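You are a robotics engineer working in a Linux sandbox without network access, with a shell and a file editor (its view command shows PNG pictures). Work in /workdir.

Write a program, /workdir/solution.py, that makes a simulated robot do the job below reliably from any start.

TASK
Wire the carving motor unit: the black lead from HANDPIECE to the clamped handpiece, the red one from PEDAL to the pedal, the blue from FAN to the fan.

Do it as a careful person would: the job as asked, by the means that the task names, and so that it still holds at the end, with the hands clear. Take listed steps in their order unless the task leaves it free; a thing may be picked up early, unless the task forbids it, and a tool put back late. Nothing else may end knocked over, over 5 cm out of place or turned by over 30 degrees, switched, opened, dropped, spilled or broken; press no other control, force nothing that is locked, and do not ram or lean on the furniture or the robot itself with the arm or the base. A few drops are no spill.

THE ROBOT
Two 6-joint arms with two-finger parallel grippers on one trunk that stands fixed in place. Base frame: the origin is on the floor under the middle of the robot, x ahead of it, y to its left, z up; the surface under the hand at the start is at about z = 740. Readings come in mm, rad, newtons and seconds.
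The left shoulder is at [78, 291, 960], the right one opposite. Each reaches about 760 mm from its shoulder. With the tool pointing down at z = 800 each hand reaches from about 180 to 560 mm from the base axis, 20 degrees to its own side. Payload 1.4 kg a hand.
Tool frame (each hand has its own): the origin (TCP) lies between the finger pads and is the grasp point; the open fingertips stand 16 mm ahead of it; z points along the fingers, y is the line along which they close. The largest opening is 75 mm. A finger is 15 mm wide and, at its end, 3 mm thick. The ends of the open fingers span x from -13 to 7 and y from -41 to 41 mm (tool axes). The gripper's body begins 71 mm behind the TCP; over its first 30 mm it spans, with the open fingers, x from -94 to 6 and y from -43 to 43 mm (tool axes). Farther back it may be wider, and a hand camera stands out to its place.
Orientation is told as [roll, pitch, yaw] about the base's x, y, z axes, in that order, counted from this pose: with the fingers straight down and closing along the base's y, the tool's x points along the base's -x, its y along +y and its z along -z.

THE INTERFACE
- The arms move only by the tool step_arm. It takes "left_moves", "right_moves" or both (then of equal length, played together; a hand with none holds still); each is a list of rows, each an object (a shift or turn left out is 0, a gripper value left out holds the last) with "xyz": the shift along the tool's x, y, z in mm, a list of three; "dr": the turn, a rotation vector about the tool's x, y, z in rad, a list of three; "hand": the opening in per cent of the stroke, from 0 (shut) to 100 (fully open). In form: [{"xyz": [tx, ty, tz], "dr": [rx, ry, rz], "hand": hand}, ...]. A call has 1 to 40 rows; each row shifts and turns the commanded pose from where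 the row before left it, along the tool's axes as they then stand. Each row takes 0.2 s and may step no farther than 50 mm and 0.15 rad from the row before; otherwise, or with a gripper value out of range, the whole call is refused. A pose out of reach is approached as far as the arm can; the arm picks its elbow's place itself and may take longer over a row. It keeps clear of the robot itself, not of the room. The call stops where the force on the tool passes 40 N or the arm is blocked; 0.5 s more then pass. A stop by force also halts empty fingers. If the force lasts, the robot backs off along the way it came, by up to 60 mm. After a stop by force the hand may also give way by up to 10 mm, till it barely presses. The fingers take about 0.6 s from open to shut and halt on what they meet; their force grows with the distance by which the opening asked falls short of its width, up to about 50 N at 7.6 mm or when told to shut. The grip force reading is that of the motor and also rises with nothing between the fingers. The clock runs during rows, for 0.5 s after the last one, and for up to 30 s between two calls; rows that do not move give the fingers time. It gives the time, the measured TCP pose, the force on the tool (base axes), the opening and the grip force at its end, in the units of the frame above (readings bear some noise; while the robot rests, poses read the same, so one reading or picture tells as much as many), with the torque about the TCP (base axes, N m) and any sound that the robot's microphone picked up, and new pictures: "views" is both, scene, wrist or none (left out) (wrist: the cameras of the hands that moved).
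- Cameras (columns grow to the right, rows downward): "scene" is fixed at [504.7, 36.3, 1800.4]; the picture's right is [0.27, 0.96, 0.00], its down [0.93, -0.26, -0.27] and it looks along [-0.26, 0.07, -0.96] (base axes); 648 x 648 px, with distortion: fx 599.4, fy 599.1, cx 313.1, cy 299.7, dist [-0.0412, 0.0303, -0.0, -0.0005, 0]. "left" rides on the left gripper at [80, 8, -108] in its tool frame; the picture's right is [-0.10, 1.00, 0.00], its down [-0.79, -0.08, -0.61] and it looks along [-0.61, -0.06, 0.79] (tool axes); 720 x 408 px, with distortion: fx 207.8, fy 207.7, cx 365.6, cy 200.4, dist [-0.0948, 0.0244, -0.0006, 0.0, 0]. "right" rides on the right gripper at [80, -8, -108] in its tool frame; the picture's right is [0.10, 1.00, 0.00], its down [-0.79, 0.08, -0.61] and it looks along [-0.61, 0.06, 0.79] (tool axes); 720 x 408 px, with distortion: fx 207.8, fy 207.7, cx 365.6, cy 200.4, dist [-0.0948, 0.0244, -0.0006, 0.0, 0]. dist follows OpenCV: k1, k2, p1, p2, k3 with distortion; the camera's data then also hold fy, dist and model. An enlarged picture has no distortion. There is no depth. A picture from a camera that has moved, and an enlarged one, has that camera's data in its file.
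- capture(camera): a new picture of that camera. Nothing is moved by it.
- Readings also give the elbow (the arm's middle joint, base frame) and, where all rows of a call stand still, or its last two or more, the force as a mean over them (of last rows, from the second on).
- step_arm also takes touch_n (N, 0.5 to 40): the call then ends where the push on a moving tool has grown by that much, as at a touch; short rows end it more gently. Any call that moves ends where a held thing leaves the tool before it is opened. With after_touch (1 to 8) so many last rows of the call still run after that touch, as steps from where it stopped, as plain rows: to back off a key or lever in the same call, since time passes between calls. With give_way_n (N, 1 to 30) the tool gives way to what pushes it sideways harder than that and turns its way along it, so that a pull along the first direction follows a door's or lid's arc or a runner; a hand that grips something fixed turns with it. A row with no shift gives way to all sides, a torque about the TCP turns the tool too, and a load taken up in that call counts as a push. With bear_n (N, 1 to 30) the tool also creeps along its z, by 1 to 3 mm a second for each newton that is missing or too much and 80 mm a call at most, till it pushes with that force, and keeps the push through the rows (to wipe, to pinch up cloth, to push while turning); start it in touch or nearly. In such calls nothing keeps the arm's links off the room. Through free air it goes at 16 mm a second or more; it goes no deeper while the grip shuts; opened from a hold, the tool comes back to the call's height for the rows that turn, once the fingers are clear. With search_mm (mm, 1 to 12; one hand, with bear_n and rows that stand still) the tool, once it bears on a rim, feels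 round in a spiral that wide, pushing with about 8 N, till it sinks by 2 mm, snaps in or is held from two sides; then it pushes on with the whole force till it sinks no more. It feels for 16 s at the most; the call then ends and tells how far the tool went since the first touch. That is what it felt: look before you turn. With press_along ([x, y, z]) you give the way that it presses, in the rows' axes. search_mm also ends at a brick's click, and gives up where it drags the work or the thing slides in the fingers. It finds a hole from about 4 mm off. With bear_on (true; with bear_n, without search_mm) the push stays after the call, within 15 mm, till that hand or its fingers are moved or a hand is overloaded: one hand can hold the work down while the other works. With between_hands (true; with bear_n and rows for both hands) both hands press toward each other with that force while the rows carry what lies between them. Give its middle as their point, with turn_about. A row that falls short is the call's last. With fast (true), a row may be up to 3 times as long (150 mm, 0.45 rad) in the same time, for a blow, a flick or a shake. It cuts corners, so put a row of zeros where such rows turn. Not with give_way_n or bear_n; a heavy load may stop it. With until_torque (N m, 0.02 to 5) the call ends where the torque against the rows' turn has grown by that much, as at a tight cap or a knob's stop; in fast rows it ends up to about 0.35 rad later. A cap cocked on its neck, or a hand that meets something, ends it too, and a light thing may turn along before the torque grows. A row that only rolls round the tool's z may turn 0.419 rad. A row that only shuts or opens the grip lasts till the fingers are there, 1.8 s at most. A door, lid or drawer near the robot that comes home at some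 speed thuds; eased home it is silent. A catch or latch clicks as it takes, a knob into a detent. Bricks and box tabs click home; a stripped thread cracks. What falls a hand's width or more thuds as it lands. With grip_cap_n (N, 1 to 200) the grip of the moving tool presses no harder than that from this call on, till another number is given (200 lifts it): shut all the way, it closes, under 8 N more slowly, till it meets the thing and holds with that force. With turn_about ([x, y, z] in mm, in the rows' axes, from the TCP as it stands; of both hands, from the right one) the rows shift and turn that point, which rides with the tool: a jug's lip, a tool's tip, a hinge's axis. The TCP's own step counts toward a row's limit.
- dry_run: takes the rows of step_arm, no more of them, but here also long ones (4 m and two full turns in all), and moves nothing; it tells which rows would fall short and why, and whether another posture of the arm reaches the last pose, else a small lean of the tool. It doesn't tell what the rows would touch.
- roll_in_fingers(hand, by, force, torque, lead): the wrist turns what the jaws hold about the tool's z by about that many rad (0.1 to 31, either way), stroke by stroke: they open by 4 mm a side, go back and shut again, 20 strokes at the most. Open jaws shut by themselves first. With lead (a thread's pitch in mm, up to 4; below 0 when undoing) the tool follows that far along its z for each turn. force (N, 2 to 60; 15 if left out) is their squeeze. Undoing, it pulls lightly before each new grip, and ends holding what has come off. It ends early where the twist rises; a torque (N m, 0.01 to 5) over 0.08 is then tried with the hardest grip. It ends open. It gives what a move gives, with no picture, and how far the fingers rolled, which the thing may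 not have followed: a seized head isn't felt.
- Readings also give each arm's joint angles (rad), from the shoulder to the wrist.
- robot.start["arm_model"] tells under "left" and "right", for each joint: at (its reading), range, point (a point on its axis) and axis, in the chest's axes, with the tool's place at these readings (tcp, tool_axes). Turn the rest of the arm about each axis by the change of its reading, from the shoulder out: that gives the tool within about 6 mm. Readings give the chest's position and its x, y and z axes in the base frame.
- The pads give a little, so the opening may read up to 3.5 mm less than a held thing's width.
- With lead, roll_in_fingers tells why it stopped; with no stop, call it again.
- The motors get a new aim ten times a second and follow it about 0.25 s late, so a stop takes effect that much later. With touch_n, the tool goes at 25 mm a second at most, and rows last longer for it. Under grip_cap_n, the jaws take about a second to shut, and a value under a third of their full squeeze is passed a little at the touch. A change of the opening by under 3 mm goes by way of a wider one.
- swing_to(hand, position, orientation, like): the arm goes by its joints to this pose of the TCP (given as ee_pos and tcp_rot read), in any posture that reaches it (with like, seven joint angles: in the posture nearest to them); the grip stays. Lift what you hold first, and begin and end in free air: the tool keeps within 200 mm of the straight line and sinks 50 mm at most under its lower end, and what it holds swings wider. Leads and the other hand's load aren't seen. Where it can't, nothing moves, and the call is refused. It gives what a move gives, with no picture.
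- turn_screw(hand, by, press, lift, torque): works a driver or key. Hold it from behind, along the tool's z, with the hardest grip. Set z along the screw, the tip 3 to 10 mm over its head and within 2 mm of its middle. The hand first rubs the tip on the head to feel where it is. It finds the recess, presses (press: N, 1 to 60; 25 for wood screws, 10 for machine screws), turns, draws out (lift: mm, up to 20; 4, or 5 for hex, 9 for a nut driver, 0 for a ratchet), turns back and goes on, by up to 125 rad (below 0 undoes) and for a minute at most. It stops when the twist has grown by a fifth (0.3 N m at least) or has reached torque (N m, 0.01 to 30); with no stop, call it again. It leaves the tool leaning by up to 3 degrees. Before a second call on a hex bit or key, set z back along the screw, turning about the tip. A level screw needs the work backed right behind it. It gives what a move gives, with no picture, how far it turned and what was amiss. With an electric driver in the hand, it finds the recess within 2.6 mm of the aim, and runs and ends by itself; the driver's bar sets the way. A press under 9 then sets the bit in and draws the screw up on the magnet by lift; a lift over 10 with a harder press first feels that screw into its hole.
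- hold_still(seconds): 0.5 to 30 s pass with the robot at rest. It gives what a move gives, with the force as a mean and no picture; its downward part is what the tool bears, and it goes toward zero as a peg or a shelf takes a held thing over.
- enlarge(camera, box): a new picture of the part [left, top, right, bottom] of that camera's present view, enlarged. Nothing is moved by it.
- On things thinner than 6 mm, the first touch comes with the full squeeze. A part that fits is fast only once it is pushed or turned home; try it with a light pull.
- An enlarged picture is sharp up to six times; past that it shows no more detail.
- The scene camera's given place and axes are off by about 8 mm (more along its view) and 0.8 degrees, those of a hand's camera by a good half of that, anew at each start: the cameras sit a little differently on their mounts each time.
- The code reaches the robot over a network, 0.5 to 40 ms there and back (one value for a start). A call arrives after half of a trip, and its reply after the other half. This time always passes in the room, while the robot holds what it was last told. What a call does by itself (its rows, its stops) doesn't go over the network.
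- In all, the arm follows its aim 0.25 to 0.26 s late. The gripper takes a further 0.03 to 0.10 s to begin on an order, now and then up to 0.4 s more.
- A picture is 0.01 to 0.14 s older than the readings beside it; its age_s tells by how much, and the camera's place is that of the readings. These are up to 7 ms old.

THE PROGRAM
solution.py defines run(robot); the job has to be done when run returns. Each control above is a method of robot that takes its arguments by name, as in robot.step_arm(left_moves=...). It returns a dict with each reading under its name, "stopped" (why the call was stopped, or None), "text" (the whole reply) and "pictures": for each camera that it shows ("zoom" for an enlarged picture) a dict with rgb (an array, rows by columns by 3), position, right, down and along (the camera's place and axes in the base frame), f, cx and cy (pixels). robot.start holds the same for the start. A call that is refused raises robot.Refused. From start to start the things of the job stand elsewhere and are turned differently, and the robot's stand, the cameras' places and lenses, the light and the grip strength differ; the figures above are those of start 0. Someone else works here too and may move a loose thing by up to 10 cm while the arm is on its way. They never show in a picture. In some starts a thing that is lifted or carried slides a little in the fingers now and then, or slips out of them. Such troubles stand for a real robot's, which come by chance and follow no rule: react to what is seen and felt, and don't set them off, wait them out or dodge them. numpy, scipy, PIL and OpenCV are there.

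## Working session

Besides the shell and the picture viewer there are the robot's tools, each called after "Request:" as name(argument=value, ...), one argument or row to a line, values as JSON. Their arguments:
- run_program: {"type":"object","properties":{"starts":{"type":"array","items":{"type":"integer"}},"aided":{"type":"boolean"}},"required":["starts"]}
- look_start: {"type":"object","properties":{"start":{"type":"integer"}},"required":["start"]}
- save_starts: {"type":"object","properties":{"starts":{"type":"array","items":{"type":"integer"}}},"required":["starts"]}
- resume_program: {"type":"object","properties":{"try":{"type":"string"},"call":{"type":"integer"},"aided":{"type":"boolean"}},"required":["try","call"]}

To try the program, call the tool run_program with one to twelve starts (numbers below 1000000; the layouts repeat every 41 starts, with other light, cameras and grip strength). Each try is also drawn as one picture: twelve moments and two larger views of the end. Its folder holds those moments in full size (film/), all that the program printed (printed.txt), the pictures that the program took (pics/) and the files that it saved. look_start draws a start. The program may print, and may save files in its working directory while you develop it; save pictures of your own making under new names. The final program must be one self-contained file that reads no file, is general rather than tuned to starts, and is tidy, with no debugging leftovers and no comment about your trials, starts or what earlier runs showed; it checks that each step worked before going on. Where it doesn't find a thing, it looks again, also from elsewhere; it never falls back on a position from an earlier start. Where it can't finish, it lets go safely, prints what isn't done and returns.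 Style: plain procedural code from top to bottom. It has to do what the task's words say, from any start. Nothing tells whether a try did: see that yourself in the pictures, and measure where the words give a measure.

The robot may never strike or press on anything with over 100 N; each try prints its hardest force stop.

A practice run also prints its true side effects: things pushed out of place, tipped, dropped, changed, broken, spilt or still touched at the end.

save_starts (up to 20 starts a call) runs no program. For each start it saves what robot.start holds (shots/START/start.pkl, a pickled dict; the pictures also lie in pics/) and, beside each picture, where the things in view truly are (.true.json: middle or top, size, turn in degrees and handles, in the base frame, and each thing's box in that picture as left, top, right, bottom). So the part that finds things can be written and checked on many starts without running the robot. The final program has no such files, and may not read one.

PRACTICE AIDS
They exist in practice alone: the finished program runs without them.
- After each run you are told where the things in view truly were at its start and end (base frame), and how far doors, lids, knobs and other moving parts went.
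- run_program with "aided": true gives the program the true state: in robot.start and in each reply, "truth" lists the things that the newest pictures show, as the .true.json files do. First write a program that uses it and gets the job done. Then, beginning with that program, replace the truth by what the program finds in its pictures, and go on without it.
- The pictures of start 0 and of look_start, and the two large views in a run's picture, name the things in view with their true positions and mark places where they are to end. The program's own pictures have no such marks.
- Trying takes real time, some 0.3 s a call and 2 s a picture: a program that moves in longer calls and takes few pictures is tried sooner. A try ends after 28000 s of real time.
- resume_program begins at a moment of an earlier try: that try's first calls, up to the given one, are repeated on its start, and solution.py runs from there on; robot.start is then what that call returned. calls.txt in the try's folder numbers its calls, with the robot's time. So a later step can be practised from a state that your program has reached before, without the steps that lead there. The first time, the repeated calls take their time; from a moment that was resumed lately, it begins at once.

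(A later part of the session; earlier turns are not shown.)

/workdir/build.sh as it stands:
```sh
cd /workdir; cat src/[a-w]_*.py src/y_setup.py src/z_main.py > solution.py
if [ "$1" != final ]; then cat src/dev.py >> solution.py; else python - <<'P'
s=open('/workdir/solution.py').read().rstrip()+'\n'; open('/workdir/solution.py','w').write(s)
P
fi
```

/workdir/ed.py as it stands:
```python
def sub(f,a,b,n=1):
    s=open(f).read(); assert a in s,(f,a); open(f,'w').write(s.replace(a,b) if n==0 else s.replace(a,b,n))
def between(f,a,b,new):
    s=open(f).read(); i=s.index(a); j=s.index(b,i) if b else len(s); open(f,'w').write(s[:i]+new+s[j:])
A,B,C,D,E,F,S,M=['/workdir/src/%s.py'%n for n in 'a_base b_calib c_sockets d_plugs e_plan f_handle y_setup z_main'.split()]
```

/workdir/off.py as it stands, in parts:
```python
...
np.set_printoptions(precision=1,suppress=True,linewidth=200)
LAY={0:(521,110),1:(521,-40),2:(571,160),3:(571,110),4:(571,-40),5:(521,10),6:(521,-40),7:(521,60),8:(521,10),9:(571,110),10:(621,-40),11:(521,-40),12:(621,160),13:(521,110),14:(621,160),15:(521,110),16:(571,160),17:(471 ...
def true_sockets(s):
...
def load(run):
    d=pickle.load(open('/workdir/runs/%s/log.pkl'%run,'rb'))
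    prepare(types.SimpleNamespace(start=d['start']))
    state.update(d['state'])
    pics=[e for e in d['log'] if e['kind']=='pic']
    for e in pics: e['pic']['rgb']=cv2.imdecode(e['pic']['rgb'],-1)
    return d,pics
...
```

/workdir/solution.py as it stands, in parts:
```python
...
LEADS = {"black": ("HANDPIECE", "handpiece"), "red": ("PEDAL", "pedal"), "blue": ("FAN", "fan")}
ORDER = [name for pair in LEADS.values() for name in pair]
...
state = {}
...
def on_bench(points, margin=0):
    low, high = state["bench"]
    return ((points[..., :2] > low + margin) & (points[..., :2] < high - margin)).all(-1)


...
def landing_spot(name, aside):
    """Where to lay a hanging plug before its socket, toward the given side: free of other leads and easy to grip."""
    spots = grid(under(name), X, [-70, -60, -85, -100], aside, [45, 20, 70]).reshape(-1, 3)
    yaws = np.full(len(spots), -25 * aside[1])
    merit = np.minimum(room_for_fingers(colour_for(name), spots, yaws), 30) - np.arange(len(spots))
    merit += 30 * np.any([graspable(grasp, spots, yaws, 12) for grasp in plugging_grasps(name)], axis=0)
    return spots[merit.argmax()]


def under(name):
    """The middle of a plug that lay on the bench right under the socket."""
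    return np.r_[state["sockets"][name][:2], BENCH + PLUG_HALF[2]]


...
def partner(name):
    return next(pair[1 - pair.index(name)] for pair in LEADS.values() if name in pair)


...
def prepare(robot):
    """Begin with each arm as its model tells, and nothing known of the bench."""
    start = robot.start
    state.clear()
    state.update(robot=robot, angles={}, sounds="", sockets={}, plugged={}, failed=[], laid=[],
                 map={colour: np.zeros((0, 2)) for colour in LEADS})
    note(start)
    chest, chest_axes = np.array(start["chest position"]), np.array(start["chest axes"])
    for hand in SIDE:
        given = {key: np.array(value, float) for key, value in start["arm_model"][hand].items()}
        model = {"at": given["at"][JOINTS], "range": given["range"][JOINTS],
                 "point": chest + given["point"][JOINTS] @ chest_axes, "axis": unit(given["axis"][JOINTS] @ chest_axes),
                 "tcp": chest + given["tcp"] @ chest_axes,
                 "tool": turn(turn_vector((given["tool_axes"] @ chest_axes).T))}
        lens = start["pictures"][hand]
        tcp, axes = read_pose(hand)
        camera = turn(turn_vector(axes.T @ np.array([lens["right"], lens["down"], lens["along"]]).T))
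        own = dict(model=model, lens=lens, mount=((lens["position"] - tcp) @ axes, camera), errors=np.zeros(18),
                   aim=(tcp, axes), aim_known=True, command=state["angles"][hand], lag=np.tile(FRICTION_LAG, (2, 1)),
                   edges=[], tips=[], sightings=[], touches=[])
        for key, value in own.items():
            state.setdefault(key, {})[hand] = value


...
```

```bash
cd /workdir && python - <<'P'
exec(open('ed.py').read())
sub(E,'[-70, -60, -85, -100]','[-70, -60, -85, -100, -120]')
sub(E,'''    return spots[merit.argmax()]
''','''    merit += 100 * on_bench(spots, 60)
    for earlier in state["landings"]:
        merit -= 20 * (np.linalg.norm(spots - earlier, axis=1) < 20)
    state["landings"].append(spots[merit.argmax()])
    return state["landings"][-1]
''')
sub(S,'failed=[], laid=[],','failed=[], laid=[], landings=[],')
P
python - <<'P'
exec(open('off.py').read())
for run in ('032_start135','030_start140','030_start92'):
    d,pics=load(run); print(state['bench'])
    state.update(plugged={},map={c:np.zeros((0,2)) for c in LEADS})
    for name in ORDER:
        aside=np.sign(state['sockets'][partner(name)][1]-state['sockets'][name][1])*Y
        state['landings']=[]
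        print(' ',name,[(landing_spot(name,aside)-under(name))[:2] for _ in range(3)])
P
sh build.sh final; awk 'length>120 {print FILENAME": "FNR": "length}' solution.py; python -c "import solution"; grep -n "open(\|truth\|pickle" solution.py; tail -n 85 solution.py
```

```text
(array([ 345. , -324.7]), array([673.3, 562.3]))
  HANDPIECE [array([-70., -45.]), array([-70., -20.]), array([-70., -70.])]
  handpiece [array([-70.,  45.]), array([-70.,  20.]), array([-70.,  70.])]
  PEDAL [array([-70., -45.]), array([-70., -20.]), array([-70., -70.])]
  pedal [array([-70.,  45.]), array([-70.,  20.]), array([-70.,  70.])]
  FAN [array([-70.,  45.]), array([-70.,  20.]), array([-70.,  70.])]
  fan [array([-70., -45.]), array([-70., -20.]), array([-70., -70.])]
(array([ 194.4, -373.4]), array([521.8, 515.6]))
  HANDPIECE [array([-60., -45.]), array([-60., -20.]), array([-60., -70.])]
  handpiece [array([-70.,  45.]), array([-70.,  20.]), array([-70.,  70.])]
  PEDAL [array([-60., -45.]), array([-60., -20.]), array([-60., -70.])]
  pedal [array([-60.,  45.]), array([-60.,  20.]), array([-60.,  70.])]
  FAN [array([-60.,  45.]), array([-60.,  20.]), array([-60.,  70.])]
  fan [array([-70., -45.]), array([-70., -20.]), array([-70., -70.])]
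(array([ 346.2, -524.6]), array([673.2, 361.4]))
  HANDPIECE [array([-70., -45.]), array([-70., -20.]), array([-70., -70.])]
  handpiece [array([-70.,  45.]), array([-70.,  20.]), array([-70.,  70.])]
  PEDAL [array([-70., -45.]), array([-70., -20.]), array([-70., -70.])]
  pedal [array([-70.,  45.]), array([-70.,  20.]), array([-70.,  70.])]
  FAN [array([-70.,  45.]), array([-70.,  20.]), array([-70.,  70.])]
  fan [array([-70., -45.]), array([-70., -20.]), array([-70., -70.])]
                 "tcp": chest + given["tcp"] @ chest_axes,
                 "tool": turn(turn_vector((given["tool_axes"] @ chest_axes).T))}
        lens = start["pictures"][hand]
        tcp, axes = read_pose(hand)
        camera = turn(turn_vector(axes.T @ np.array([lens["right"], lens["down"], lens["along"]]).T))
        own = dict(model=model, lens=lens, mount=((lens["position"] - tcp) @ axes, camera), errors=np.zeros(18),
                   aim=(tcp, axes), aim_known=True, command=state["angles"][hand], lag=np.tile(FRICTION_LAG, (2, 1)),
                   edges=[], tips=[], sightings=[], touches=[])
        for key, value in own.items():
            state.setdefault(key, {})[hand] = value


def next_socket(assigned, tries):
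    """The socket to fill next: of the first unfinished lead, the one whose plug is easier to take."""
    def difficulty(name):
        if name not in assigned:
            return 2500 + 300 * tries[name]
        return (1500 * is_trapped(name, assigned) + 500 * (plan_plugging(assigned[name], name) is None)
                + 300 * tries[name] + abs(assigned[name]["middle"][1] - state["sockets"][name][1]))

    for pair in LEADS.values():
        free = [name for name in pair if name not in state["plugged"]]
        if free:
            return min(free, key=difficulty)
    return None


def wire_up():
    """Plug the leads in, one after the other, looking the bench over before each step and after the last."""
    tries, view = dict.fromkeys(ORDER, 0), 0
    for _ in range(ROUNDS):
        assigned = assign_plugs(map_bench(VIEW_SHIFTS[view % len(VIEW_SHIFTS)]))
        name = next_socket(assigned, tries)
        if name is None:
            return
        tries[name] += 1
        view = 0 if name in assigned else view + 1
        if view == 1:
            continue
        if tries[name] % 5 and not is_lost(name, assigned):
            held = take(name, assigned[name], lay_first=tries[name] % 5 == 3)
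        else:
            # A plug that can't be had is laid anew, by hoisting the lead at its other end.
            name = partner(name)
            held = unplug(name) if name in state["plugged"] else name in assigned and take(name, assigned[name])
        if held:
            connect(name, *held)


def get_bearings():
    """Calibrate the arms, and find the sockets and the bench; False if a socket can't be found."""
    for hand in SIDE:
        park(hand)
    for hand in SIDE:
        look_round(hand)
    if not any(survey_sockets(np.array(shift)) for shift in VIEW_SHIFTS):
        return False
    map_bench()
    for hand in SIDE:
        touch_bench(hand)
    return True


def withdraw():
    """Put down what is still held and take both hands clear, the lower one first."""
    for hand in sorted(SIDE, key=lambda hand: tool_pose(hand)[0][2]):
        if holds_plug(hand):
            travel(hand, under("HANDPIECE") + [-90, 0, 20], attitude(30), pace=15)
            let_go(hand, 60 * Z)
        park(hand)


def run(robot):
    prepare(robot)
    try:
        if get_bearings():
            wire_up()
        else:
            print("The six sockets were not all found.")
    except robot.Refused as refusal:
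        print("The robot refused a call:", refusal)
    withdraw()
    for name in ORDER:
        if name not in state["plugged"]:
            print(f"Not done: the {colour_for(name)} lead is not in the socket {name}.")
```

Request:
run_program(
  starts=[20,21,22,23,24,25,26,27,28,29,30,31],
  aided=false,
)

```text
start 20: the program ran to its end; ended at 619 s after 326 calls; force stops 0; side effects: none; picture: runs/033_start20/film.png
truly, at the start (base frame, mm): red lead middle [365.0, 8.0, 743.0]; red plug middle [365.0, 238.0, 747.0], turned 69.0 degrees; red plug middle [366.0, -222.0, 747.0], turned 66.0 degrees; blue lead middle [392.0, 116.0, 743.0]; blue plug middle [401.0, 346.0, 747.0], turned -142.0 degrees; blue plug middle [382.0, -114.0, 747.0], turned 98.0 degrees; black lead middle [284.0, 90.0, 743.0]; black plug middle [277.0, 320.0, 747.0], turned 95.0 degrees; black plug middle [292.0, -140.0, 747.0], turned 39.0 degrees; clamped handpiece middle [505.0, -150.0, 772.0], turned -90.0 degrees; carving motor unit middle [521.0, 60.0, 800.0], turned -90.0 degrees; speed pedal middle [517.0, -290.0, 765.0], turned -90.0 degrees; dust fan middle [529.0, 320.0, 837.0], turned -90.0 degrees
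truly, at the end (base frame, mm): red lead middle [335.0, -158.0, 758.0]; red plug middle [443.0, -18.0, 780.0], turned -90.0 degrees; red plug middle [434.0, -290.0, 762.0], turned -172.0 degrees; blue lead middle [332.0, 218.0, 763.0]; blue plug middle [458.0, 285.0, 772.0], turned -41.0 degrees; blue plug middle [443.0, 138.0, 780.0], turned 0.0 degrees; black lead middle [315.0, -41.0, 761.0]; black plug middle [443.0, 60.0, 779.0], turned -90.0 degrees; black plug middle [410.0, -149.0, 785.0], turned -149.0 degrees; gold ball burr middle [325.0, 545.0, 770.0], turned -90.0 degrees; blue taper burr middle [325.0, 585.0, 771.0], turned -90.0 degrees; ribbed lock ring middle [170.0, 550.0, 755.0], turned -90.0 degrees; burr block middle [325.0, 585.0, 750.0], turned -90.0 degrees; collet spindle middle [325.0, 625.0, 789.0], turned -90.0 degrees; dust fan middle [529.0, 320.0, 837.0], turned -90.0 degrees; nose tip middle [200.0, 625.0, 745.0], turned -90.0 degrees

start 21: the program ran to its end; ended at 630 s after 331 calls; force stops 0; side effects: none; picture: runs/033_start21/film.png
truly, at the start (base frame, mm): red lead middle [513.0, -160.0, 743.0]; red plug middle [504.0, 70.0, 747.0], turned 7.0 degrees; red plug middle [523.0, -389.0, 747.0], turned 24.0 degrees; blue lead middle [468.0, 3.0, 743.0]; blue plug middle [464.0, 233.0, 747.0], turned 104.0 degrees; blue plug middle [471.0, -226.0, 747.0], turned 119.0 degrees; black lead middle [376.0, -95.0, 743.0]; black plug middle [378.0, 135.0, 747.0], turned 92.0 degrees; black plug middle [373.0, -325.0, 747.0], turned 36.0 degrees; clamped handpiece middle [604.0, -200.0, 772.0], turned -90.0 degrees; speed pedal middle [616.0, -340.0, 765.0], turned -90.0 degrees; carving motor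 unit middle [621.0, 10.0, 800.0], turned -90.0 degrees
truly, at the end (base frame, mm): red lead middle [436.0, -207.0, 759.0]; red plug middle [544.0, -68.0, 779.0], turned -90.0 degrees; red plug middle [535.0, -340.0, 763.0], turned -148.0 degrees; blue lead middle [433.0, 171.0, 762.0]; blue plug middle [559.0, 235.0, 771.0], turned 12.0 degrees; blue plug middle [544.0, 89.0, 778.0], turned -8.0 degrees; black lead middle [415.0, -90.0, 761.0]; black plug middle [544.0, 11.0, 780.0], turned -92.0 degrees; black plug middle [510.0, -200.0, 786.0], turned -8.0 degrees; ribbed lock ring middle [270.0, 500.0, 755.0], turned -90.0 degrees; gold ball burr middle [425.0, 495.0, 770.0], turned -90.0 degrees; blue taper burr middle [425.0, 535.0, 771.0], turned -90.0 degrees; nose tip middle [300.0, 575.0, 745.0], turned -90.0 degrees; drive coupling middle [200.0, 580.0, 750.0], turned -90.0 degrees; collet spindle middle [425.0, 575.0, 789.0], turned -90.0 degrees; burr block middle [425.0, 535.0, 750.0], turned -90.0 degrees

start 22: the program ran to its end; ended at 625 s after 328 calls; force stops 0; side effects: none; picture: runs/033_start22/film.png
truly, at the start (base frame, mm): red lead middle [312.0, 20.0, 743.0]; red plug middle [334.0, 248.0, 747.0], turned -1.0 degrees; red plug middle [290.0, -209.0, 747.0], turned 16.0 degrees; blue lead middle [371.0, 294.0, 743.0]; blue plug middle [343.0, 522.0, 747.0], turned 110.0 degrees; blue plug middle [400.0, 66.0, 747.0], turned 125.0 degrees; black lead middle [413.0, 20.0, 743.0]; black plug middle [411.0, 249.0, 747.0], turned 93.0 degrees; black plug middle [414.0, -210.0, 747.0], turned 37.0 degrees; carving motor unit middle [521.0, 160.0, 800.0], turned -90.0 degrees; clamped handpiece middle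 [505.0, -50.0, 772.0], turned -90.0 degrees; speed pedal middle [517.0, -190.0, 765.0], turned -90.0 degrees; dust fan middle [529.0, 420.0, 837.0], turned -90.0 degrees
truly, at the end (base frame, mm): red lead middle [335.0, -54.0, 758.0]; red plug middle [443.0, 82.0, 780.0], turned 165.0 degrees; red plug middle [434.0, -189.0, 762.0], turned 135.0 degrees; blue lead middle [332.0, 319.0, 762.0]; blue plug middle [459.0, 385.0, 771.0], turned -9.0 degrees; blue plug middle [443.0, 238.0, 780.0], turned -12.0 degrees; black lead middle [314.0, 54.0, 760.0]; black plug middle [443.0, 160.0, 779.0], turned -88.0 degrees; black plug middle [410.0, -50.0, 784.0], turned 159.0 degrees; pierced panel middle [360.0, -600.0, 794.0], turned 0.0 degrees; lantern post middle [243.0, -650.0, 810.0], turned 0.0 degrees; pierced panel middle [360.0, -630.0, 794.0], turned 0.0 degrees; lantern post middle [197.0, -650.0, 810.0], turned 0.0 degrees; dust fan middle [529.0, 420.0, 837.0], turned -90.0 degrees; gold ball burr middle [325.0, 645.0, 770.0], turned -90.0 degrees; pierced panel middle [360.0, -660.0, 794.0], turned 0.0 degrees

start 23: the program ran to its end; ended at 664 s after 355 calls; force stops 0; side effects: none; picture: runs/033_start23/film.png
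truly, at the start (base frame, mm): red lead middle [433.0, -146.0, 744.0]; red plug middle [403.0, 81.0, 747.0], turned -59.0 degrees; red plug middle [467.0, -373.0, 747.0], turned -156.0 degrees; blue lead middle [436.0, -78.0, 744.0]; blue plug middle [452.0, 149.0, 747.0], turned 6.0 degrees; blue plug middle [393.0, -295.0, 748.0], turned -128.0 degrees; black lead middle [450.0, 14.0, 743.0]; black plug middle [479.0, 241.0, 747.0], turned -85.0 degrees; black plug middle [424.0, -212.0, 747.0], turned -180.0 degrees; clamped handpiece middle [555.0, -250.0, 772.0], turned -90.0 degrees; speed pedal middle [567.0, -390.0, 765.0], turned -90.0 degrees; carving motor unit middle [572.0, -40.0, 800.0], turned -90.0 degrees; dust fan middle [579.0, 220.0, 837.0], turned -90.0 degrees
truly, at the end (base frame, mm): red lead middle [387.0, -259.0, 758.0]; red plug middle [493.0, -118.0, 780.0], turned -20.0 degrees; red plug middle [485.0, -390.0, 763.0], turned -155.0 degrees; blue lead middle [383.0, 119.0, 763.0]; blue plug middle [508.0, 185.0, 771.0], turned -33.0 degrees; blue plug middle [495.0, 39.0, 780.0], turned 149.0 degrees; black lead middle [365.0, -135.0, 760.0]; black plug middle [494.0, -39.0, 779.0], turned -27.0 degrees; black plug middle [460.0, -250.0, 784.0], turned -90.0 degrees; gold ball burr middle [375.0, 445.0, 770.0], turned -90.0 degrees; ribbed lock ring middle [220.0, 450.0, 755.0], turned -90.0 degrees; blue taper burr middle [375.0, 485.0, 771.0], turned -90.0 degrees; collet spindle middle [375.0, 525.0, 789.0], turned -90.0 degrees; nose tip middle [250.0, 525.0, 745.0], turned -90.0 degrees; burr block middle [375.0, 485.0, 750.0], turned -90.0 degrees; speed pedal middle [568.0, -390.0, 765.0], turned -90.0 degrees

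start 24: the program ran to its end; ended at 642 s after 340 calls; force stops 0; side effects: none; picture: runs/033_start24/film.png
truly, at the start (base frame, mm): red lead middle [375.0, -92.0, 743.0]; red plug middle [425.0, 131.0, 747.0], turned -116.0 degrees; red plug middle [323.0, -314.0, 747.0], turned -78.0 degrees; blue lead middle [398.0, 166.0, 744.0]; blue plug middle [392.0, 395.0, 747.0], turned -121.0 degrees; blue plug middle [429.0, -59.0, 748.0], turned -80.0 degrees; black lead middle [362.0, 32.0, 744.0]; black plug middle [344.0, 260.0, 747.0], turned -74.0 degrees; black plug middle [398.0, -192.0, 747.0], turned -71.0 degrees; clamped handpiece middle [505.0, -150.0, 772.0], turned -90.0 degrees; carving motor unit middle [521.0, 60.0, 800.0], turned -90.0 degrees; speed pedal middle [517.0, -290.0, 765.0], turned -90.0 degrees; dust fan middle [529.0, 320.0, 837.0], turned -90.0 degrees
truly, at the end (base frame, mm): red lead middle [334.0, -157.0, 758.0]; red plug middle [443.0, -18.0, 779.0], turned -89.0 degrees; red plug middle [433.0, -290.0, 764.0], turned 2.0 degrees; blue lead middle [332.0, 220.0, 764.0]; blue plug middle [457.0, 285.0, 772.0], turned -95.0 degrees; blue plug middle [443.0, 138.0, 780.0], turned 13.0 degrees; black lead middle [315.0, -34.0, 762.0]; black plug middle [443.0, 60.0, 780.0], turned -27.0 degrees; black plug middle [410.0, -150.0, 785.0], turned -90.0 degrees; gold ball burr middle [325.0, 545.0, 770.0], turned -90.0 degrees; blue taper burr middle [325.0, 585.0, 771.0], turned -90.0 degrees; ribbed lock ring middle [170.0, 550.0, 755.0], turned -90.0 degrees; burr block middle [325.0, 585.0, 750.0], turned -90.0 degrees; collet spindle middle [325.0, 625.0, 789.0], turned -90.0 degrees; dust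 fan middle [529.0, 320.0, 837.0], turned -90.0 degrees; nose tip middle [200.0, 625.0, 745.0], turned -90.0 degrees

start 25: the program ran to its end; ended at 605 s after 314 calls; force stops 0; side effects: none; picture: runs/033_start25/film.png
truly, at the start (base frame, mm): red lead middle [364.0, -11.0, 743.0]; red plug middle [337.0, 217.0, 747.0], turned 11.0 degrees; red plug middle [390.0, -239.0, 747.0], turned 28.0 degrees; blue lead middle [421.0, 198.0, 743.0]; blue plug middle [429.0, 427.0, 747.0], turned 101.0 degrees; blue plug middle [414.0, -32.0, 747.0], turned 116.0 degrees; black lead middle [277.0, -59.0, 743.0]; black plug middle [275.0, 171.0, 747.0], turned 93.0 degrees; black plug middle [279.0, -289.0, 747.0], turned 37.0 degrees; gold ball burr middle [325.0, 545.0, 770.0], turned -90.0 degrees; blue taper burr middle [325.0, 585.0, 771.0], turned -90.0 degrees; ribbed lock ring middle [170.0, 550.0, 755.0], turned -90.0 degrees; collet spindle middle [325.0, 625.0, 789.0], turned -90.0 degrees; burr block middle [325.0, 585.0, 750.0], turned -90.0 degrees; clamped handpiece middle [505.0, -150.0, 772.0], turned -90.0 degrees; nose tip middle [200.0, 625.0, 745.0], turned -90.0 degrees
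truly, at the end (base frame, mm): red lead middle [335.0, -158.0, 758.0]; red plug middle [444.0, -18.0, 780.0], turned -90.0 degrees; red plug middle [433.0, -290.0, 763.0], turned 179.0 degrees; blue lead middle [332.0, 219.0, 763.0]; blue plug middle [459.0, 285.0, 772.0], turned -36.0 degrees; blue plug middle [443.0, 138.0, 779.0], turned 9.0 degrees; black lead middle [316.0, -45.0, 759.0]; black plug middle [444.0, 60.0, 780.0], turned -42.0 degrees; black plug middle [410.0, -150.0, 786.0], turned 27.0 degrees; gold ball burr middle [325.0, 545.0, 770.0], turned -90.0 degrees; blue taper burr middle [325.0, 585.0, 771.0], turned -90.0 degrees; burr block middle [325.0, 585.0, 750.0], turned -90.0 degrees; collet spindle middle [325.0, 625.0, 789.0], turned -90.0 degrees; dust fan middle [529.0, 320.0, 837.0], turned -90.0 degrees; speed pedal middle [518.0, -290.0, 765.0], turned -90.0 degrees; pierced panel middle [360.0, -700.0, 794.0], turned 0.0 degrees

start 26: the program ran to its end; ended at 582 s after 308 calls; force stops 0; side effects: none; picture: runs/033_start26/film.png
truly, at the start (base frame, mm): red lead middle [417.0, -185.0, 743.0]; red plug middle [448.0, 41.0, 747.0], turned 82.0 degrees; red plug middle [388.0, -412.0, 747.0], turned -80.0 degrees; blue lead middle [392.0, 141.0, 746.0]; blue plug middle [362.0, 365.0, 747.0], turned 67.0 degrees; blue plug middle [478.0, -57.0, 748.0], turned -46.0 degrees; black lead middle [413.0, -17.0, 744.0]; black plug middle [371.0, 207.0, 747.0], turned 101.0 degrees; black plug middle [451.0, -241.0, 748.0], turned -77.0 degrees; clamped handpiece middle [554.0, -200.0, 772.0], turned -90.0 degrees; speed pedal middle [566.0, -340.0, 765.0], turned -90.0 degrees; carving motor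 unit middle [571.0, 10.0, 800.0], turned -90.0 degrees; dust fan middle [579.0, 270.0, 837.0], turned -90.0 degrees
truly, at the end (base frame, mm): red lead middle [385.0, -207.0, 758.0]; red plug middle [493.0, -68.0, 780.0], turned -90.0 degrees; red plug middle [485.0, -340.0, 763.0], turned -158.0 degrees; blue lead middle [382.0, 170.0, 762.0]; blue plug middle [508.0, 235.0, 771.0], turned -18.0 degrees; blue plug middle [493.0, 88.0, 779.0], turned -14.0 degrees; black lead middle [365.0, -91.0, 761.0]; black plug middle [494.0, 10.0, 780.0], turned -90.0 degrees; black plug middle [460.0, -200.0, 786.0], turned -43.0 degrees; gold ball burr middle [375.0, 495.0, 770.0], turned -90.0 degrees; blue taper burr middle [375.0, 535.0, 771.0], turned -90.0 degrees; collet spindle middle [375.0, 575.0, 789.0], turned -90.0 degrees; burr block middle [375.0, 535.0, 750.0], turned -90.0 degrees; speed pedal middle [567.0, -340.0, 765.0], turned -90.0 degrees; dust fan middle [579.0, 270.0, 837.0], turned -90.0 degrees; pierced panel middle [410.0, -750.0, 794.0], turned 0.0 degrees

start 27: the program ran to its end; ended at 591 s after 315 calls; force stops 0; side effects: none; picture: runs/033_start27/film.png
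truly, at the start (base frame, mm): red lead middle [520.0, -125.0, 743.0]; red plug middle [524.0, 105.0, 747.0], turned 3.0 degrees; red plug middle [516.0, -355.0, 747.0], turned 20.0 degrees; blue lead middle [482.0, 9.0, 743.0]; blue plug middle [469.0, 239.0, 747.0], turned 106.0 degrees; blue plug middle [495.0, -220.0, 747.0], turned 121.0 degrees; black lead middle [434.0, 12.0, 743.0]; black plug middle [414.0, 241.0, 747.0], turned 98.0 degrees; black plug middle [453.0, -217.0, 747.0], turned 42.0 degrees; clamped handpiece middle [604.0, -200.0, 772.0], turned -90.0 degrees; speed pedal middle [616.0, -340.0, 765.0], turned -90.0 degrees; carving motor unit middle [621.0, 10.0, 800.0], turned -90.0 degrees; dust fan middle [629.0, 270.0, 837.0], turned -90.0 degrees
truly, at the end (base frame, mm): red lead middle [435.0, -207.0, 759.0]; red plug middle [543.0, -68.0, 780.0], turned -90.0 degrees; red plug middle [535.0, -340.0, 763.0], turned 178.0 degrees; blue lead middle [432.0, 169.0, 762.0]; blue plug middle [558.0, 235.0, 771.0], turned -25.0 degrees; blue plug middle [543.0, 88.0, 779.0], turned 2.0 degrees; black lead middle [415.0, -91.0, 761.0]; black plug middle [543.0, 10.0, 779.0], turned -90.0 degrees; black plug middle [510.0, -200.0, 785.0], turned -23.0 degrees; ribbed lock ring middle [270.0, 500.0, 755.0], turned -90.0 degrees; gold ball burr middle [425.0, 495.0, 770.0], turned -90.0 degrees; blue taper burr middle [425.0, 535.0, 771.0], turned -90.0 degrees; nose tip middle [300.0, 575.0, 745.0], turned -90.0 degrees; collet spindle middle [425.0, 575.0, 789.0], turned -90.0 degrees; burr block middle [425.0, 535.0, 750.0], turned -90.0 degrees; speed pedal middle [617.0, -340.0, 765.0], turned -90.0 degrees

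start 28: the program ran to its end; ended at 1716 s after 886 calls; force stops 0; side effects: none; picture: runs/033_start28/film.png
truly, at the start (base frame, mm): red lead middle [357.0, -87.0, 743.0]; red plug middle [412.0, 136.0, 747.0], turned 66.0 degrees; red plug middle [305.0, -310.0, 747.0], turned 73.0 degrees; blue lead middle [384.0, 143.0, 744.0]; blue plug middle [364.0, 371.0, 747.0], turned 130.0 degrees; blue plug middle [380.0, -85.0, 747.0], turned -52.0 degrees; black lead middle [374.0, 120.0, 744.0]; black plug middle [407.0, 343.0, 747.0], turned -11.0 degrees; black plug middle [311.0, -99.0, 747.0], turned -80.0 degrees; carving motor unit middle [521.0, 60.0, 800.0], turned -90.0 degrees; clamped handpiece middle [504.0, -150.0, 772.0], turned -90.0 degrees; dust fan middle [529.0, 320.0, 837.0], turned -90.0 degrees; speed pedal middle [516.0, -290.0, 765.0], turned -90.0 degrees
truly, at the end (base frame, mm): red lead middle [356.0, -86.0, 743.0]; red plug middle [412.0, 136.0, 747.0], turned -9.0 degrees; red plug middle [305.0, -310.0, 747.0], turned 73.0 degrees; blue lead middle [378.0, 142.0, 744.0]; blue plug middle [364.0, 371.0, 747.0], turned -4.0 degrees; blue plug middle [379.0, -88.0, 747.0], turned -107.0 degrees; black lead middle [414.0, -86.0, 770.0]; black plug middle [443.0, 61.0, 779.0], turned -92.0 degrees; black plug middle [393.0, -188.0, 747.0], turned -99.0 degrees; gold ball burr middle [325.0, 545.0, 770.0], turned -90.0 degrees; blue taper burr middle [325.0, 585.0, 771.0], turned -90.0 degrees; burr block middle [325.0, 585.0, 750.0], turned -90.0 degrees; collet spindle middle [325.0, 625.0, 789.0], turned -90.0 degrees; nose tip middle [200.0, 625.0, 745.0], turned -90.0 degrees; dust fan middle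 [529.0, 320.0, 837.0], turned -90.0 degrees; pierced panel middle [360.0, -700.0, 794.0], turned 0.0 degrees
Not done: the black lead is not in the socket handpiece.
Not done: the red lead is not in the socket PEDAL.
Not done: the red lead is not in the socket pedal.
Not done: the blue lead is not in the socket FAN.
Not done: the blue lead is not in the socket fan.

start 29: the program ran to its end; ended at 639 s after 335 calls; force stops 0; side effects: none; picture: runs/033_start29/film.png
truly, at the start (base frame, mm): red lead middle [376.0, -7.0, 743.0]; red plug middle [372.0, 221.0, 747.0], turned -48.0 degrees; red plug middle [385.0, -235.0, 747.0], turned -67.0 degrees; blue lead middle [382.0, 121.0, 745.0]; blue plug middle [404.0, 348.0, 747.0], turned -176.0 degrees; blue plug middle [382.0, -106.0, 749.0], turned 6.0 degrees; black lead middle [316.0, -43.0, 743.0]; black plug middle [320.0, 187.0, 747.0], turned 92.0 degrees; black plug middle [311.0, -272.0, 747.0], turned 36.0 degrees; gold ball burr middle [325.0, 545.0, 770.0], turned -90.0 degrees; blue taper burr middle [325.0, 585.0, 771.0], turned -90.0 degrees; ribbed lock ring middle [170.0, 550.0, 755.0], turned -90.0 degrees; collet spindle middle [325.0, 625.0, 789.0], turned -90.0 degrees; burr block middle [325.0, 585.0, 750.0], turned -90.0 degrees; clamped handpiece middle [505.0, -150.0, 772.0], turned -90.0 degrees; nose tip middle [200.0, 625.0, 745.0], turned -90.0 degrees
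truly, at the end (base frame, mm): red lead middle [336.0, -156.0, 759.0]; red plug middle [443.0, -18.0, 781.0], turned -155.0 degrees; red plug middle [434.0, -290.0, 762.0], turned -165.0 degrees; blue lead middle [332.0, 220.0, 763.0]; blue plug middle [458.0, 285.0, 772.0], turned -38.0 degrees; blue plug middle [443.0, 138.0, 779.0], turned -7.0 degrees; black lead middle [315.0, -46.0, 761.0]; black plug middle [443.0, 60.0, 780.0], turned -90.0 degrees; black plug middle [410.0, -150.0, 785.0], turned -15.0 degrees; gold ball burr middle [325.0, 545.0, 770.0], turned -90.0 degrees; blue taper burr middle [325.0, 585.0, 771.0], turned -90.0 degrees; ribbed lock ring middle [170.0, 550.0, 755.0], turned -90.0 degrees; burr block middle [325.0, 585.0, 750.0], turned -90.0 degrees; collet spindle middle [325.0, 625.0, 789.0], turned -90.0 degrees; dust fan middle [529.0, 320.0, 837.0], turned -90.0 degrees; speed pedal middle [518.0, -290.0, 765.0], turned -90.0 degrees

start 30: the program ran to its end; ended at 624 s after 329 calls; force stops 1, the hardest at 40 N; side effects: none; picture: runs/033_start30/film.png
truly, at the start (base frame, mm): red lead middle [467.0, -227.0, 743.0]; red plug middle [465.0, 3.0, 747.0], turned 5.0 degrees; red plug middle [469.0, -457.0, 747.0], turned 22.0 degrees; blue lead middle [457.0, 41.0, 743.0]; blue plug middle [470.0, 271.0, 747.0], turned 100.0 degrees; blue plug middle [444.0, -188.0, 747.0], turned 115.0 degrees; black lead middle [332.0, 27.0, 743.0]; black plug middle [337.0, 257.0, 747.0], turned 91.0 degrees; black plug middle [327.0, -203.0, 747.0], turned 36.0 degrees; gold ball burr middle [375.0, 445.0, 770.0], turned -90.0 degrees; blue taper burr middle [375.0, 485.0, 771.0], turned -90.0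 degrees; ribbed lock ring middle [220.0, 450.0, 755.0], turned -90.0 degrees; collet spindle middle [375.0, 525.0, 789.0], turned -90.0 degrees; burr block middle [375.0, 485.0, 750.0], turned -90.0 degrees; nose tip middle [250.0, 525.0, 745.0], turned -90.0 degrees; drive coupling middle [150.0, 530.0, 750.0], turned -90.0 degrees
truly, at the end (base frame, mm): red lead middle [384.0, -258.0, 756.0]; red plug middle [493.0, -118.0, 779.0], turned -89.0 degrees; red plug middle [483.0, -390.0, 762.0], turned -175.0 degrees; blue lead middle [382.0, 121.0, 763.0]; blue plug middle [509.0, 185.0, 772.0], turned 11.0 degrees; blue plug middle [493.0, 38.0, 779.0], turned -1.0 degrees; black lead middle [365.0, -132.0, 764.0]; black plug middle [491.0, -40.0, 780.0], turned -87.0 degrees; black plug middle [460.0, -250.0, 785.0], turned -90.0 degrees; ribbed lock ring middle [220.0, 450.0, 755.0], turned -90.0 degrees; gold ball burr middle [375.0, 445.0, 770.0], turned -90.0 degrees; blue taper burr middle [375.0, 485.0, 771.0], turned -90.0 degrees; collet spindle middle [375.0, 525.0, 789.0], turned -90.0 degrees; burr block middle [375.0, 485.0, 750.0], turned -90.0 degrees; speed pedal middle [567.0, -390.0, 765.0], turned -90.0 degrees; dust fan middle [579.0, 220.0, 837.0], turned -90.0 degrees

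start 31: the program ran to its end; ended at 584 s after 307 calls; force stops 0; side effects: none; picture: runs/033_start31/film.png
truly, at the start (base frame, mm): red lead middle [457.0, -189.0, 743.0]; red plug middle [462.0, 41.0, 747.0], turned 3.0 degrees; red plug middle [452.0, -419.0, 747.0], turned 20.0 degrees; blue lead middle [448.0, 62.0, 743.0]; blue plug middle [469.0, 291.0, 747.0], turned 98.0 degrees; blue plug middle [427.0, -167.0, 747.0], turned 113.0 degrees; black lead middle [369.0, 81.0, 743.0]; black plug middle [392.0, 309.0, 747.0], turned 87.0 degrees; black plug middle [345.0, -148.0, 747.0], turned 31.0 degrees; clamped handpiece middle [555.0, -200.0, 772.0], turned -90.0 degrees; carving motor unit middle [571.0, 10.0, 800.0], turned -90.0 degrees; speed pedal middle [567.0, -340.0, 765.0], turned -90.0 degrees; dust fan middle [579.0, 270.0, 837.0], turned -90.0 degrees
truly, at the end (base frame, mm): red lead middle [385.0, -207.0, 758.0]; red plug middle [494.0, -67.0, 780.0], turned -90.0 degrees; red plug middle [484.0, -340.0, 762.0], turned -173.0 degrees; blue lead middle [382.0, 170.0, 763.0]; blue plug middle [507.0, 235.0, 771.0], turned -29.0 degrees; blue plug middle [493.0, 89.0, 780.0], turned -10.0 degrees; black lead middle [365.0, -83.0, 762.0]; black plug middle [493.0, 11.0, 779.0], turned -26.0 degrees; black plug middle [460.0, -200.0, 785.0], turned -90.0 degrees; gold ball burr middle [375.0, 495.0, 770.0], turned -90.0 degrees; ribbed lock ring middle [220.0, 500.0, 755.0], turned -90.0 degrees; blue taper burr middle [375.0, 535.0, 771.0], turned -90.0 degrees; collet spindle middle [375.0, 575.0, 789.0], turned -90.0 degrees; burr block middle [375.0, 535.0, 750.0], turned -90.0 degrees; nose tip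 middle [250.0, 575.0, 745.0], turned -90.0 degrees; drive coupling middle [150.0, 580.0, 750.0], turned -90.0 degrees
```

View /workdir/runs/033_start28/film.png

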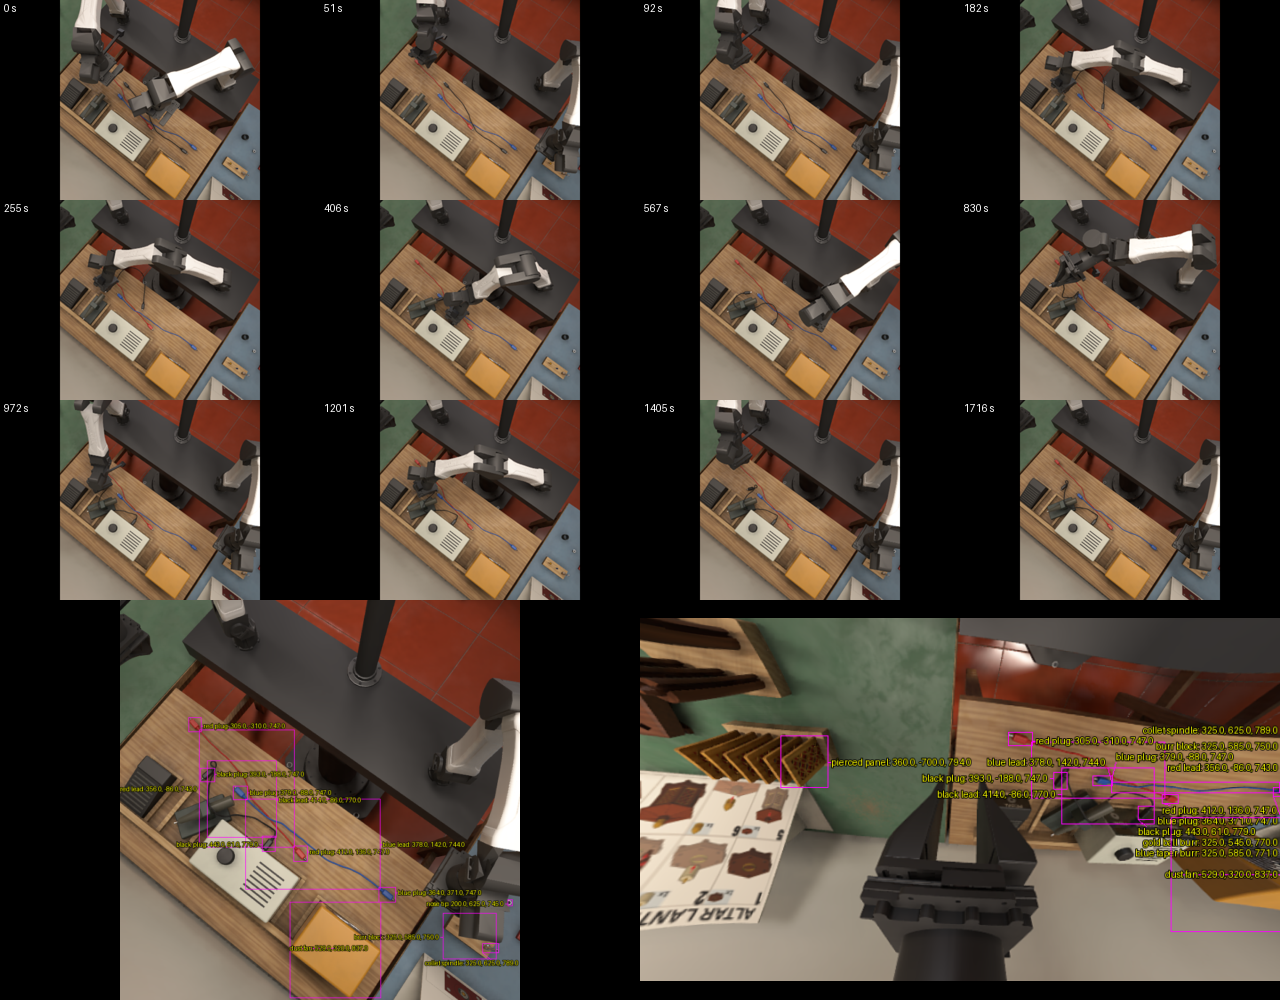

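```bash
cd /workdir; cp solution.py solution_033.py; cp -r src src_033; ls runs/033_start28/pics | wc -l; sed -n 100,104p runs/033_start28/calls.txt | cut -c1-200; grep -n -i "force\|stop" runs/033_start30/calls.txt | cut -c1-200 | head
python - <<'P'
s=open('off.py').read()
s=s.replace("19:(471,110)}","19:(471,110),20:(521,60),21:(621,10),22:(521,160),23:(571,-40),24:(521,60),25:(521,60),26:(571,10),27:(621,10),28:(521,60),29:(521,60),30:(571,-40),31:(571,10)}")
open('off.py','w').write(s)
P
sh build.sh
```

```text
404
100 193.9 s step_arm
101 197.2 s step_arm
102 200.6 s step_arm
103 203.9 s step_arm
104 205.5 s step_arm
```

Request:
run_program(
  starts=[28,30],
  aided=true,
)

```text
start 28: the program ran to its end; ended at 623 s after 327 calls; force stops 0; side effects: none; picture: runs/034_start28/film.png
truly, at the start (base frame, mm): red lead middle [357.0, -87.0, 743.0]; red plug middle [412.0, 136.0, 747.0], turned 66.0 degrees; red plug middle [305.0, -310.0, 747.0], turned 73.0 degrees; blue lead middle [384.0, 143.0, 744.0]; blue plug middle [364.0, 371.0, 747.0], turned 130.0 degrees; blue plug middle [380.0, -85.0, 747.0], turned -52.0 degrees; black lead middle [374.0, 120.0, 744.0]; black plug middle [407.0, 343.0, 747.0], turned -11.0 degrees; black plug middle [311.0, -99.0, 747.0], turned -80.0 degrees; carving motor unit middle [521.0, 60.0, 800.0], turned -90.0 degrees; clamped handpiece middle [504.0, -150.0, 772.0], turned -90.0 degrees; dust fan middle [529.0, 320.0, 837.0], turned -90.0 degrees; speed pedal middle [516.0, -290.0, 765.0], turned -90.0 degrees
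truly, at the end (base frame, mm): red lead middle [336.0, -159.0, 758.0]; red plug middle [443.0, -18.0, 779.0], turned -90.0 degrees; red plug middle [435.0, -290.0, 763.0], turned -180.0 degrees; blue lead middle [332.0, 218.0, 762.0]; blue plug middle [459.0, 284.0, 771.0], turned -17.0 degrees; blue plug middle [443.0, 138.0, 778.0], turned 0.0 degrees; black lead middle [315.0, -39.0, 761.0]; black plug middle [443.0, 60.0, 780.0], turned -91.0 degrees; black plug middle [410.0, -149.0, 785.0], turned -61.0 degrees; gold ball burr middle [325.0, 545.0, 770.0], turned -90.0 degrees; blue taper burr middle [325.0, 585.0, 771.0], turned -90.0 degrees; burr block middle [325.0, 585.0, 750.0], turned -90.0 degrees; collet spindle middle [325.0, 625.0, 789.0], turned -90.0 degrees; nose tip middle [200.0, 625.0, 745.0], turned -90.0 degrees; dust fan middle [529.0, 320.0, 837.0], turned -90.0 degrees; pierced panel middle [360.0, -700.0, 794.0], turned 0.0 degrees
t=623 maps 8 presses [1, 1, 1, 1, 1, 1]
real 866 s, cpu 27 s, pics 66

start 30: the program ran to its end; ended at 621 s after 333 calls; force stops 0; side effects: none; picture: runs/034_start30/film.png
truly, at the start (base frame, mm): red lead middle [467.0, -227.0, 743.0]; red plug middle [465.0, 3.0, 747.0], turned 5.0 degrees; red plug middle [469.0, -457.0, 747.0], turned 22.0 degrees; blue lead middle [457.0, 41.0, 743.0]; blue plug middle [470.0, 271.0, 747.0], turned 100.0 degrees; blue plug middle [444.0, -188.0, 747.0], turned 115.0 degrees; black lead middle [332.0, 27.0, 743.0]; black plug middle [337.0, 257.0, 747.0], turned 91.0 degrees; black plug middle [327.0, -203.0, 747.0], turned 36.0 degrees; gold ball burr middle [375.0, 445.0, 770.0], turned -90.0 degrees; blue taper burr middle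 [375.0, 485.0, 771.0], turned -90.0 degrees; ribbed lock ring middle [220.0, 450.0, 755.0], turned -90.0 degrees; collet spindle middle [375.0, 525.0, 789.0], turned -90.0 degrees; burr block middle [375.0, 485.0, 750.0], turned -90.0 degrees; nose tip middle [250.0, 525.0, 745.0], turned -90.0 degrees; drive coupling middle [150.0, 530.0, 750.0], turned -90.0 degrees
truly, at the end (base frame, mm): red lead middle [385.0, -256.0, 754.0]; red plug middle [493.0, -118.0, 779.0], turned 10.0 degrees; red plug middle [484.0, -390.0, 762.0], turned -167.0 degrees; blue lead middle [383.0, 121.0, 763.0]; blue plug middle [508.0, 185.0, 771.0], turned -2.0 degrees; blue plug middle [494.0, 38.0, 780.0], turned 75.0 degrees; black lead middle [365.0, -138.0, 761.0]; black plug middle [493.0, -40.0, 779.0], turned -23.0 degrees; black plug middle [460.0, -250.0, 784.0], turned -89.0 degrees; ribbed lock ring middle [220.0, 450.0, 755.0], turned -90.0 degrees; gold ball burr middle [375.0, 445.0, 770.0], turned -90.0 degrees; blue taper burr middle [375.0, 485.0, 771.0], turned -90.0 degrees; collet spindle middle [375.0, 525.0, 789.0], turned -90.0 degrees; burr block middle [375.0, 485.0, 750.0], turned -90.0 degrees; speed pedal middle [567.0, -390.0, 765.0], turned -90.0 degrees; dust fan middle [579.0, 220.0, 837.0], turned -90.0 degrees
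t=621 maps 8 presses [1, 1, 1, 1, 1, 1]
real 844 s, cpu 30 s, pics 66
```

```bash
cd /workdir && ls runs/033_start28/pics | sed -n '41,60p' | tr '\n' ' '; echo; python - <<'P'
import glob,json,numpy as np
C=[l.split() for l in open('runs/033_start28/calls.txt') if l[0].isdigit()]
shots=[c for c in C if c[3] in('enlarge','capture')]
print('hoists',[(c[0],c[1]) for c in C if c[3]=='hold_still'])
F=sorted(glob.glob('runs/033_start28/pics/*.json')); print(len(F),len(shots),F[:5])
F=F[-len(shots):]
for c,f in list(zip(shots,F))[22:62]:
    j=json.load(open(f)); print(c[0],c[1],f[-13:-5],np.round(j['position']).astype(int),end=' | ')
P
```

```text
042_zoom.json 042_zoom.png 044_right.json 044_right.png 045_zoom.json 045_zoom.png 049_zoom.json 049_zoom.png 051_zoom.json 051_zoom.png 073_zoom.json 073_zoom.png 075_zoom.json 075_zoom.png 079_zoom.json 079_zoom.png 099_zoom.json 099_zoom.png 101_zoom.json 101_zoom.png 
hoists [('75', '152.2'), ('193', '375.7'), ('247', '521.5'), ('403', '824.0'), ('535', '1065.3'), ('660', '1311.1'), ('767', '1533.1')]
202 199 ['runs/033_start28/pics/000_left.json', 'runs/033_start28/pics/000_right.json', 'runs/033_start28/pics/000_scene.json', 'runs/033_start28/pics/005_zoom.json', 'runs/033_start28/pics/008_left.json']
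59 92.0 073_zoom [ 200 -183 1054] | 61 94.3 075_zoom [ 202  213 1059] | 64 102.9 079_zoom [351  38 874] | 79 165.5 099_zoom [ 241 -118  864] | 81 167.3 101_zoom [ 242 -173  867] | 175 311.1 206_zoom [ 250 -134  879] | 177 314.6 208_zoom [ 189  217 1064] | 179 317.2 211_zoom [ 200 -183 1055] | 182 325.0 214_zoom [215 -25 852] | 197 387.9 232_zoom [265  97 837] | 199 389.8 234_zoom [266  39 840] | 215 415.2 251_zoom [ 197  217 1063] | 217 417.8 253_zoom [ 201 -182 1054] | 220 428.6 257_zoom [463 -90 940] | 222 434.3 259_zoom [ 199 -184 1053] | 224 436.7 261_zoom [ 201  214 1058] | 227 448.0 264_zoom [462 -95 940] | 229 453.7 267_zoom [ 198 -183 1052] | 231 456.1 269_zoom [ 200  213 1061] | 234 464.7 272_zoom [319  28 856] | 236 468.3 274_zoom [ 197  217 1063] | 238 470.9 276_zoom [ 200 -183 1055] | 251 534.8 291_zoom [272  98 835] | 253 536.6 294_zoom [276  38 841] | 271 567.2 313_zoom [ 199  216 1065] | 273 569.8 315_zoom [ 200 -182 1056] | 276 580.4 318_zoom [281 -89 856] | 285 596.3 327_zoom [330 -84 850] | 287 600.4 330_zoom [ 200  217 1061] | 289 603.0 332_zoom [ 199 -183 1056] | 292 611.5 335_zoom [ 313 -154  915] | 301 631.1 344_zoom [235  31 915] | 303 637.7 347_zoom [ 395 -176  869] | 312 652.7 356_zoom [ 240 -132  860] | 314 654.5 358_zoom [ 242 -184  860] | 316 656.5 360_zoom [ 227 -119  883] | 318 658.5 362_zoom [ 229 -196  884] | 323 667.3 367_zoom [ 256 -160  869] | 325 670.4 369_zoom [ 198 -182 1055] | 327 672.8 372_zoom [ 201  214 1058] | 
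```

```bash
cd /workdir && cat > mz.py <<'P'
import sys,cv2,numpy as np,glob
run,cols,scale=sys.argv[1],int(sys.argv[2]),float(sys.argv[3]); ims=[]
for n in sys.argv[4:]:
    im=cv2.imread(glob.glob('runs/%s/pics/%03d_*.png'%(run,int(n)))[0]); im=cv2.resize(im,(int(720*scale),int(408*scale)),interpolation=cv2.INTER_AREA)
    im=(255*(im/235.).clip(0,1)**.75).astype(np.uint8); cv2.putText(im,n,(3,14),0,.5,(0,255,255),1); ims.append(im)
ims+=[ims[0]*0]*(-len(ims)%cols)
cv2.imwrite('tmp/m.png',np.vstack([np.hstack(ims[k:k+cols]) for k in range(0,len(ims),cols)]))
P
python mz.py 033_start28 3 0.62 79 99 101 206 211 214 253 257 315
```

```text
(no output)
```

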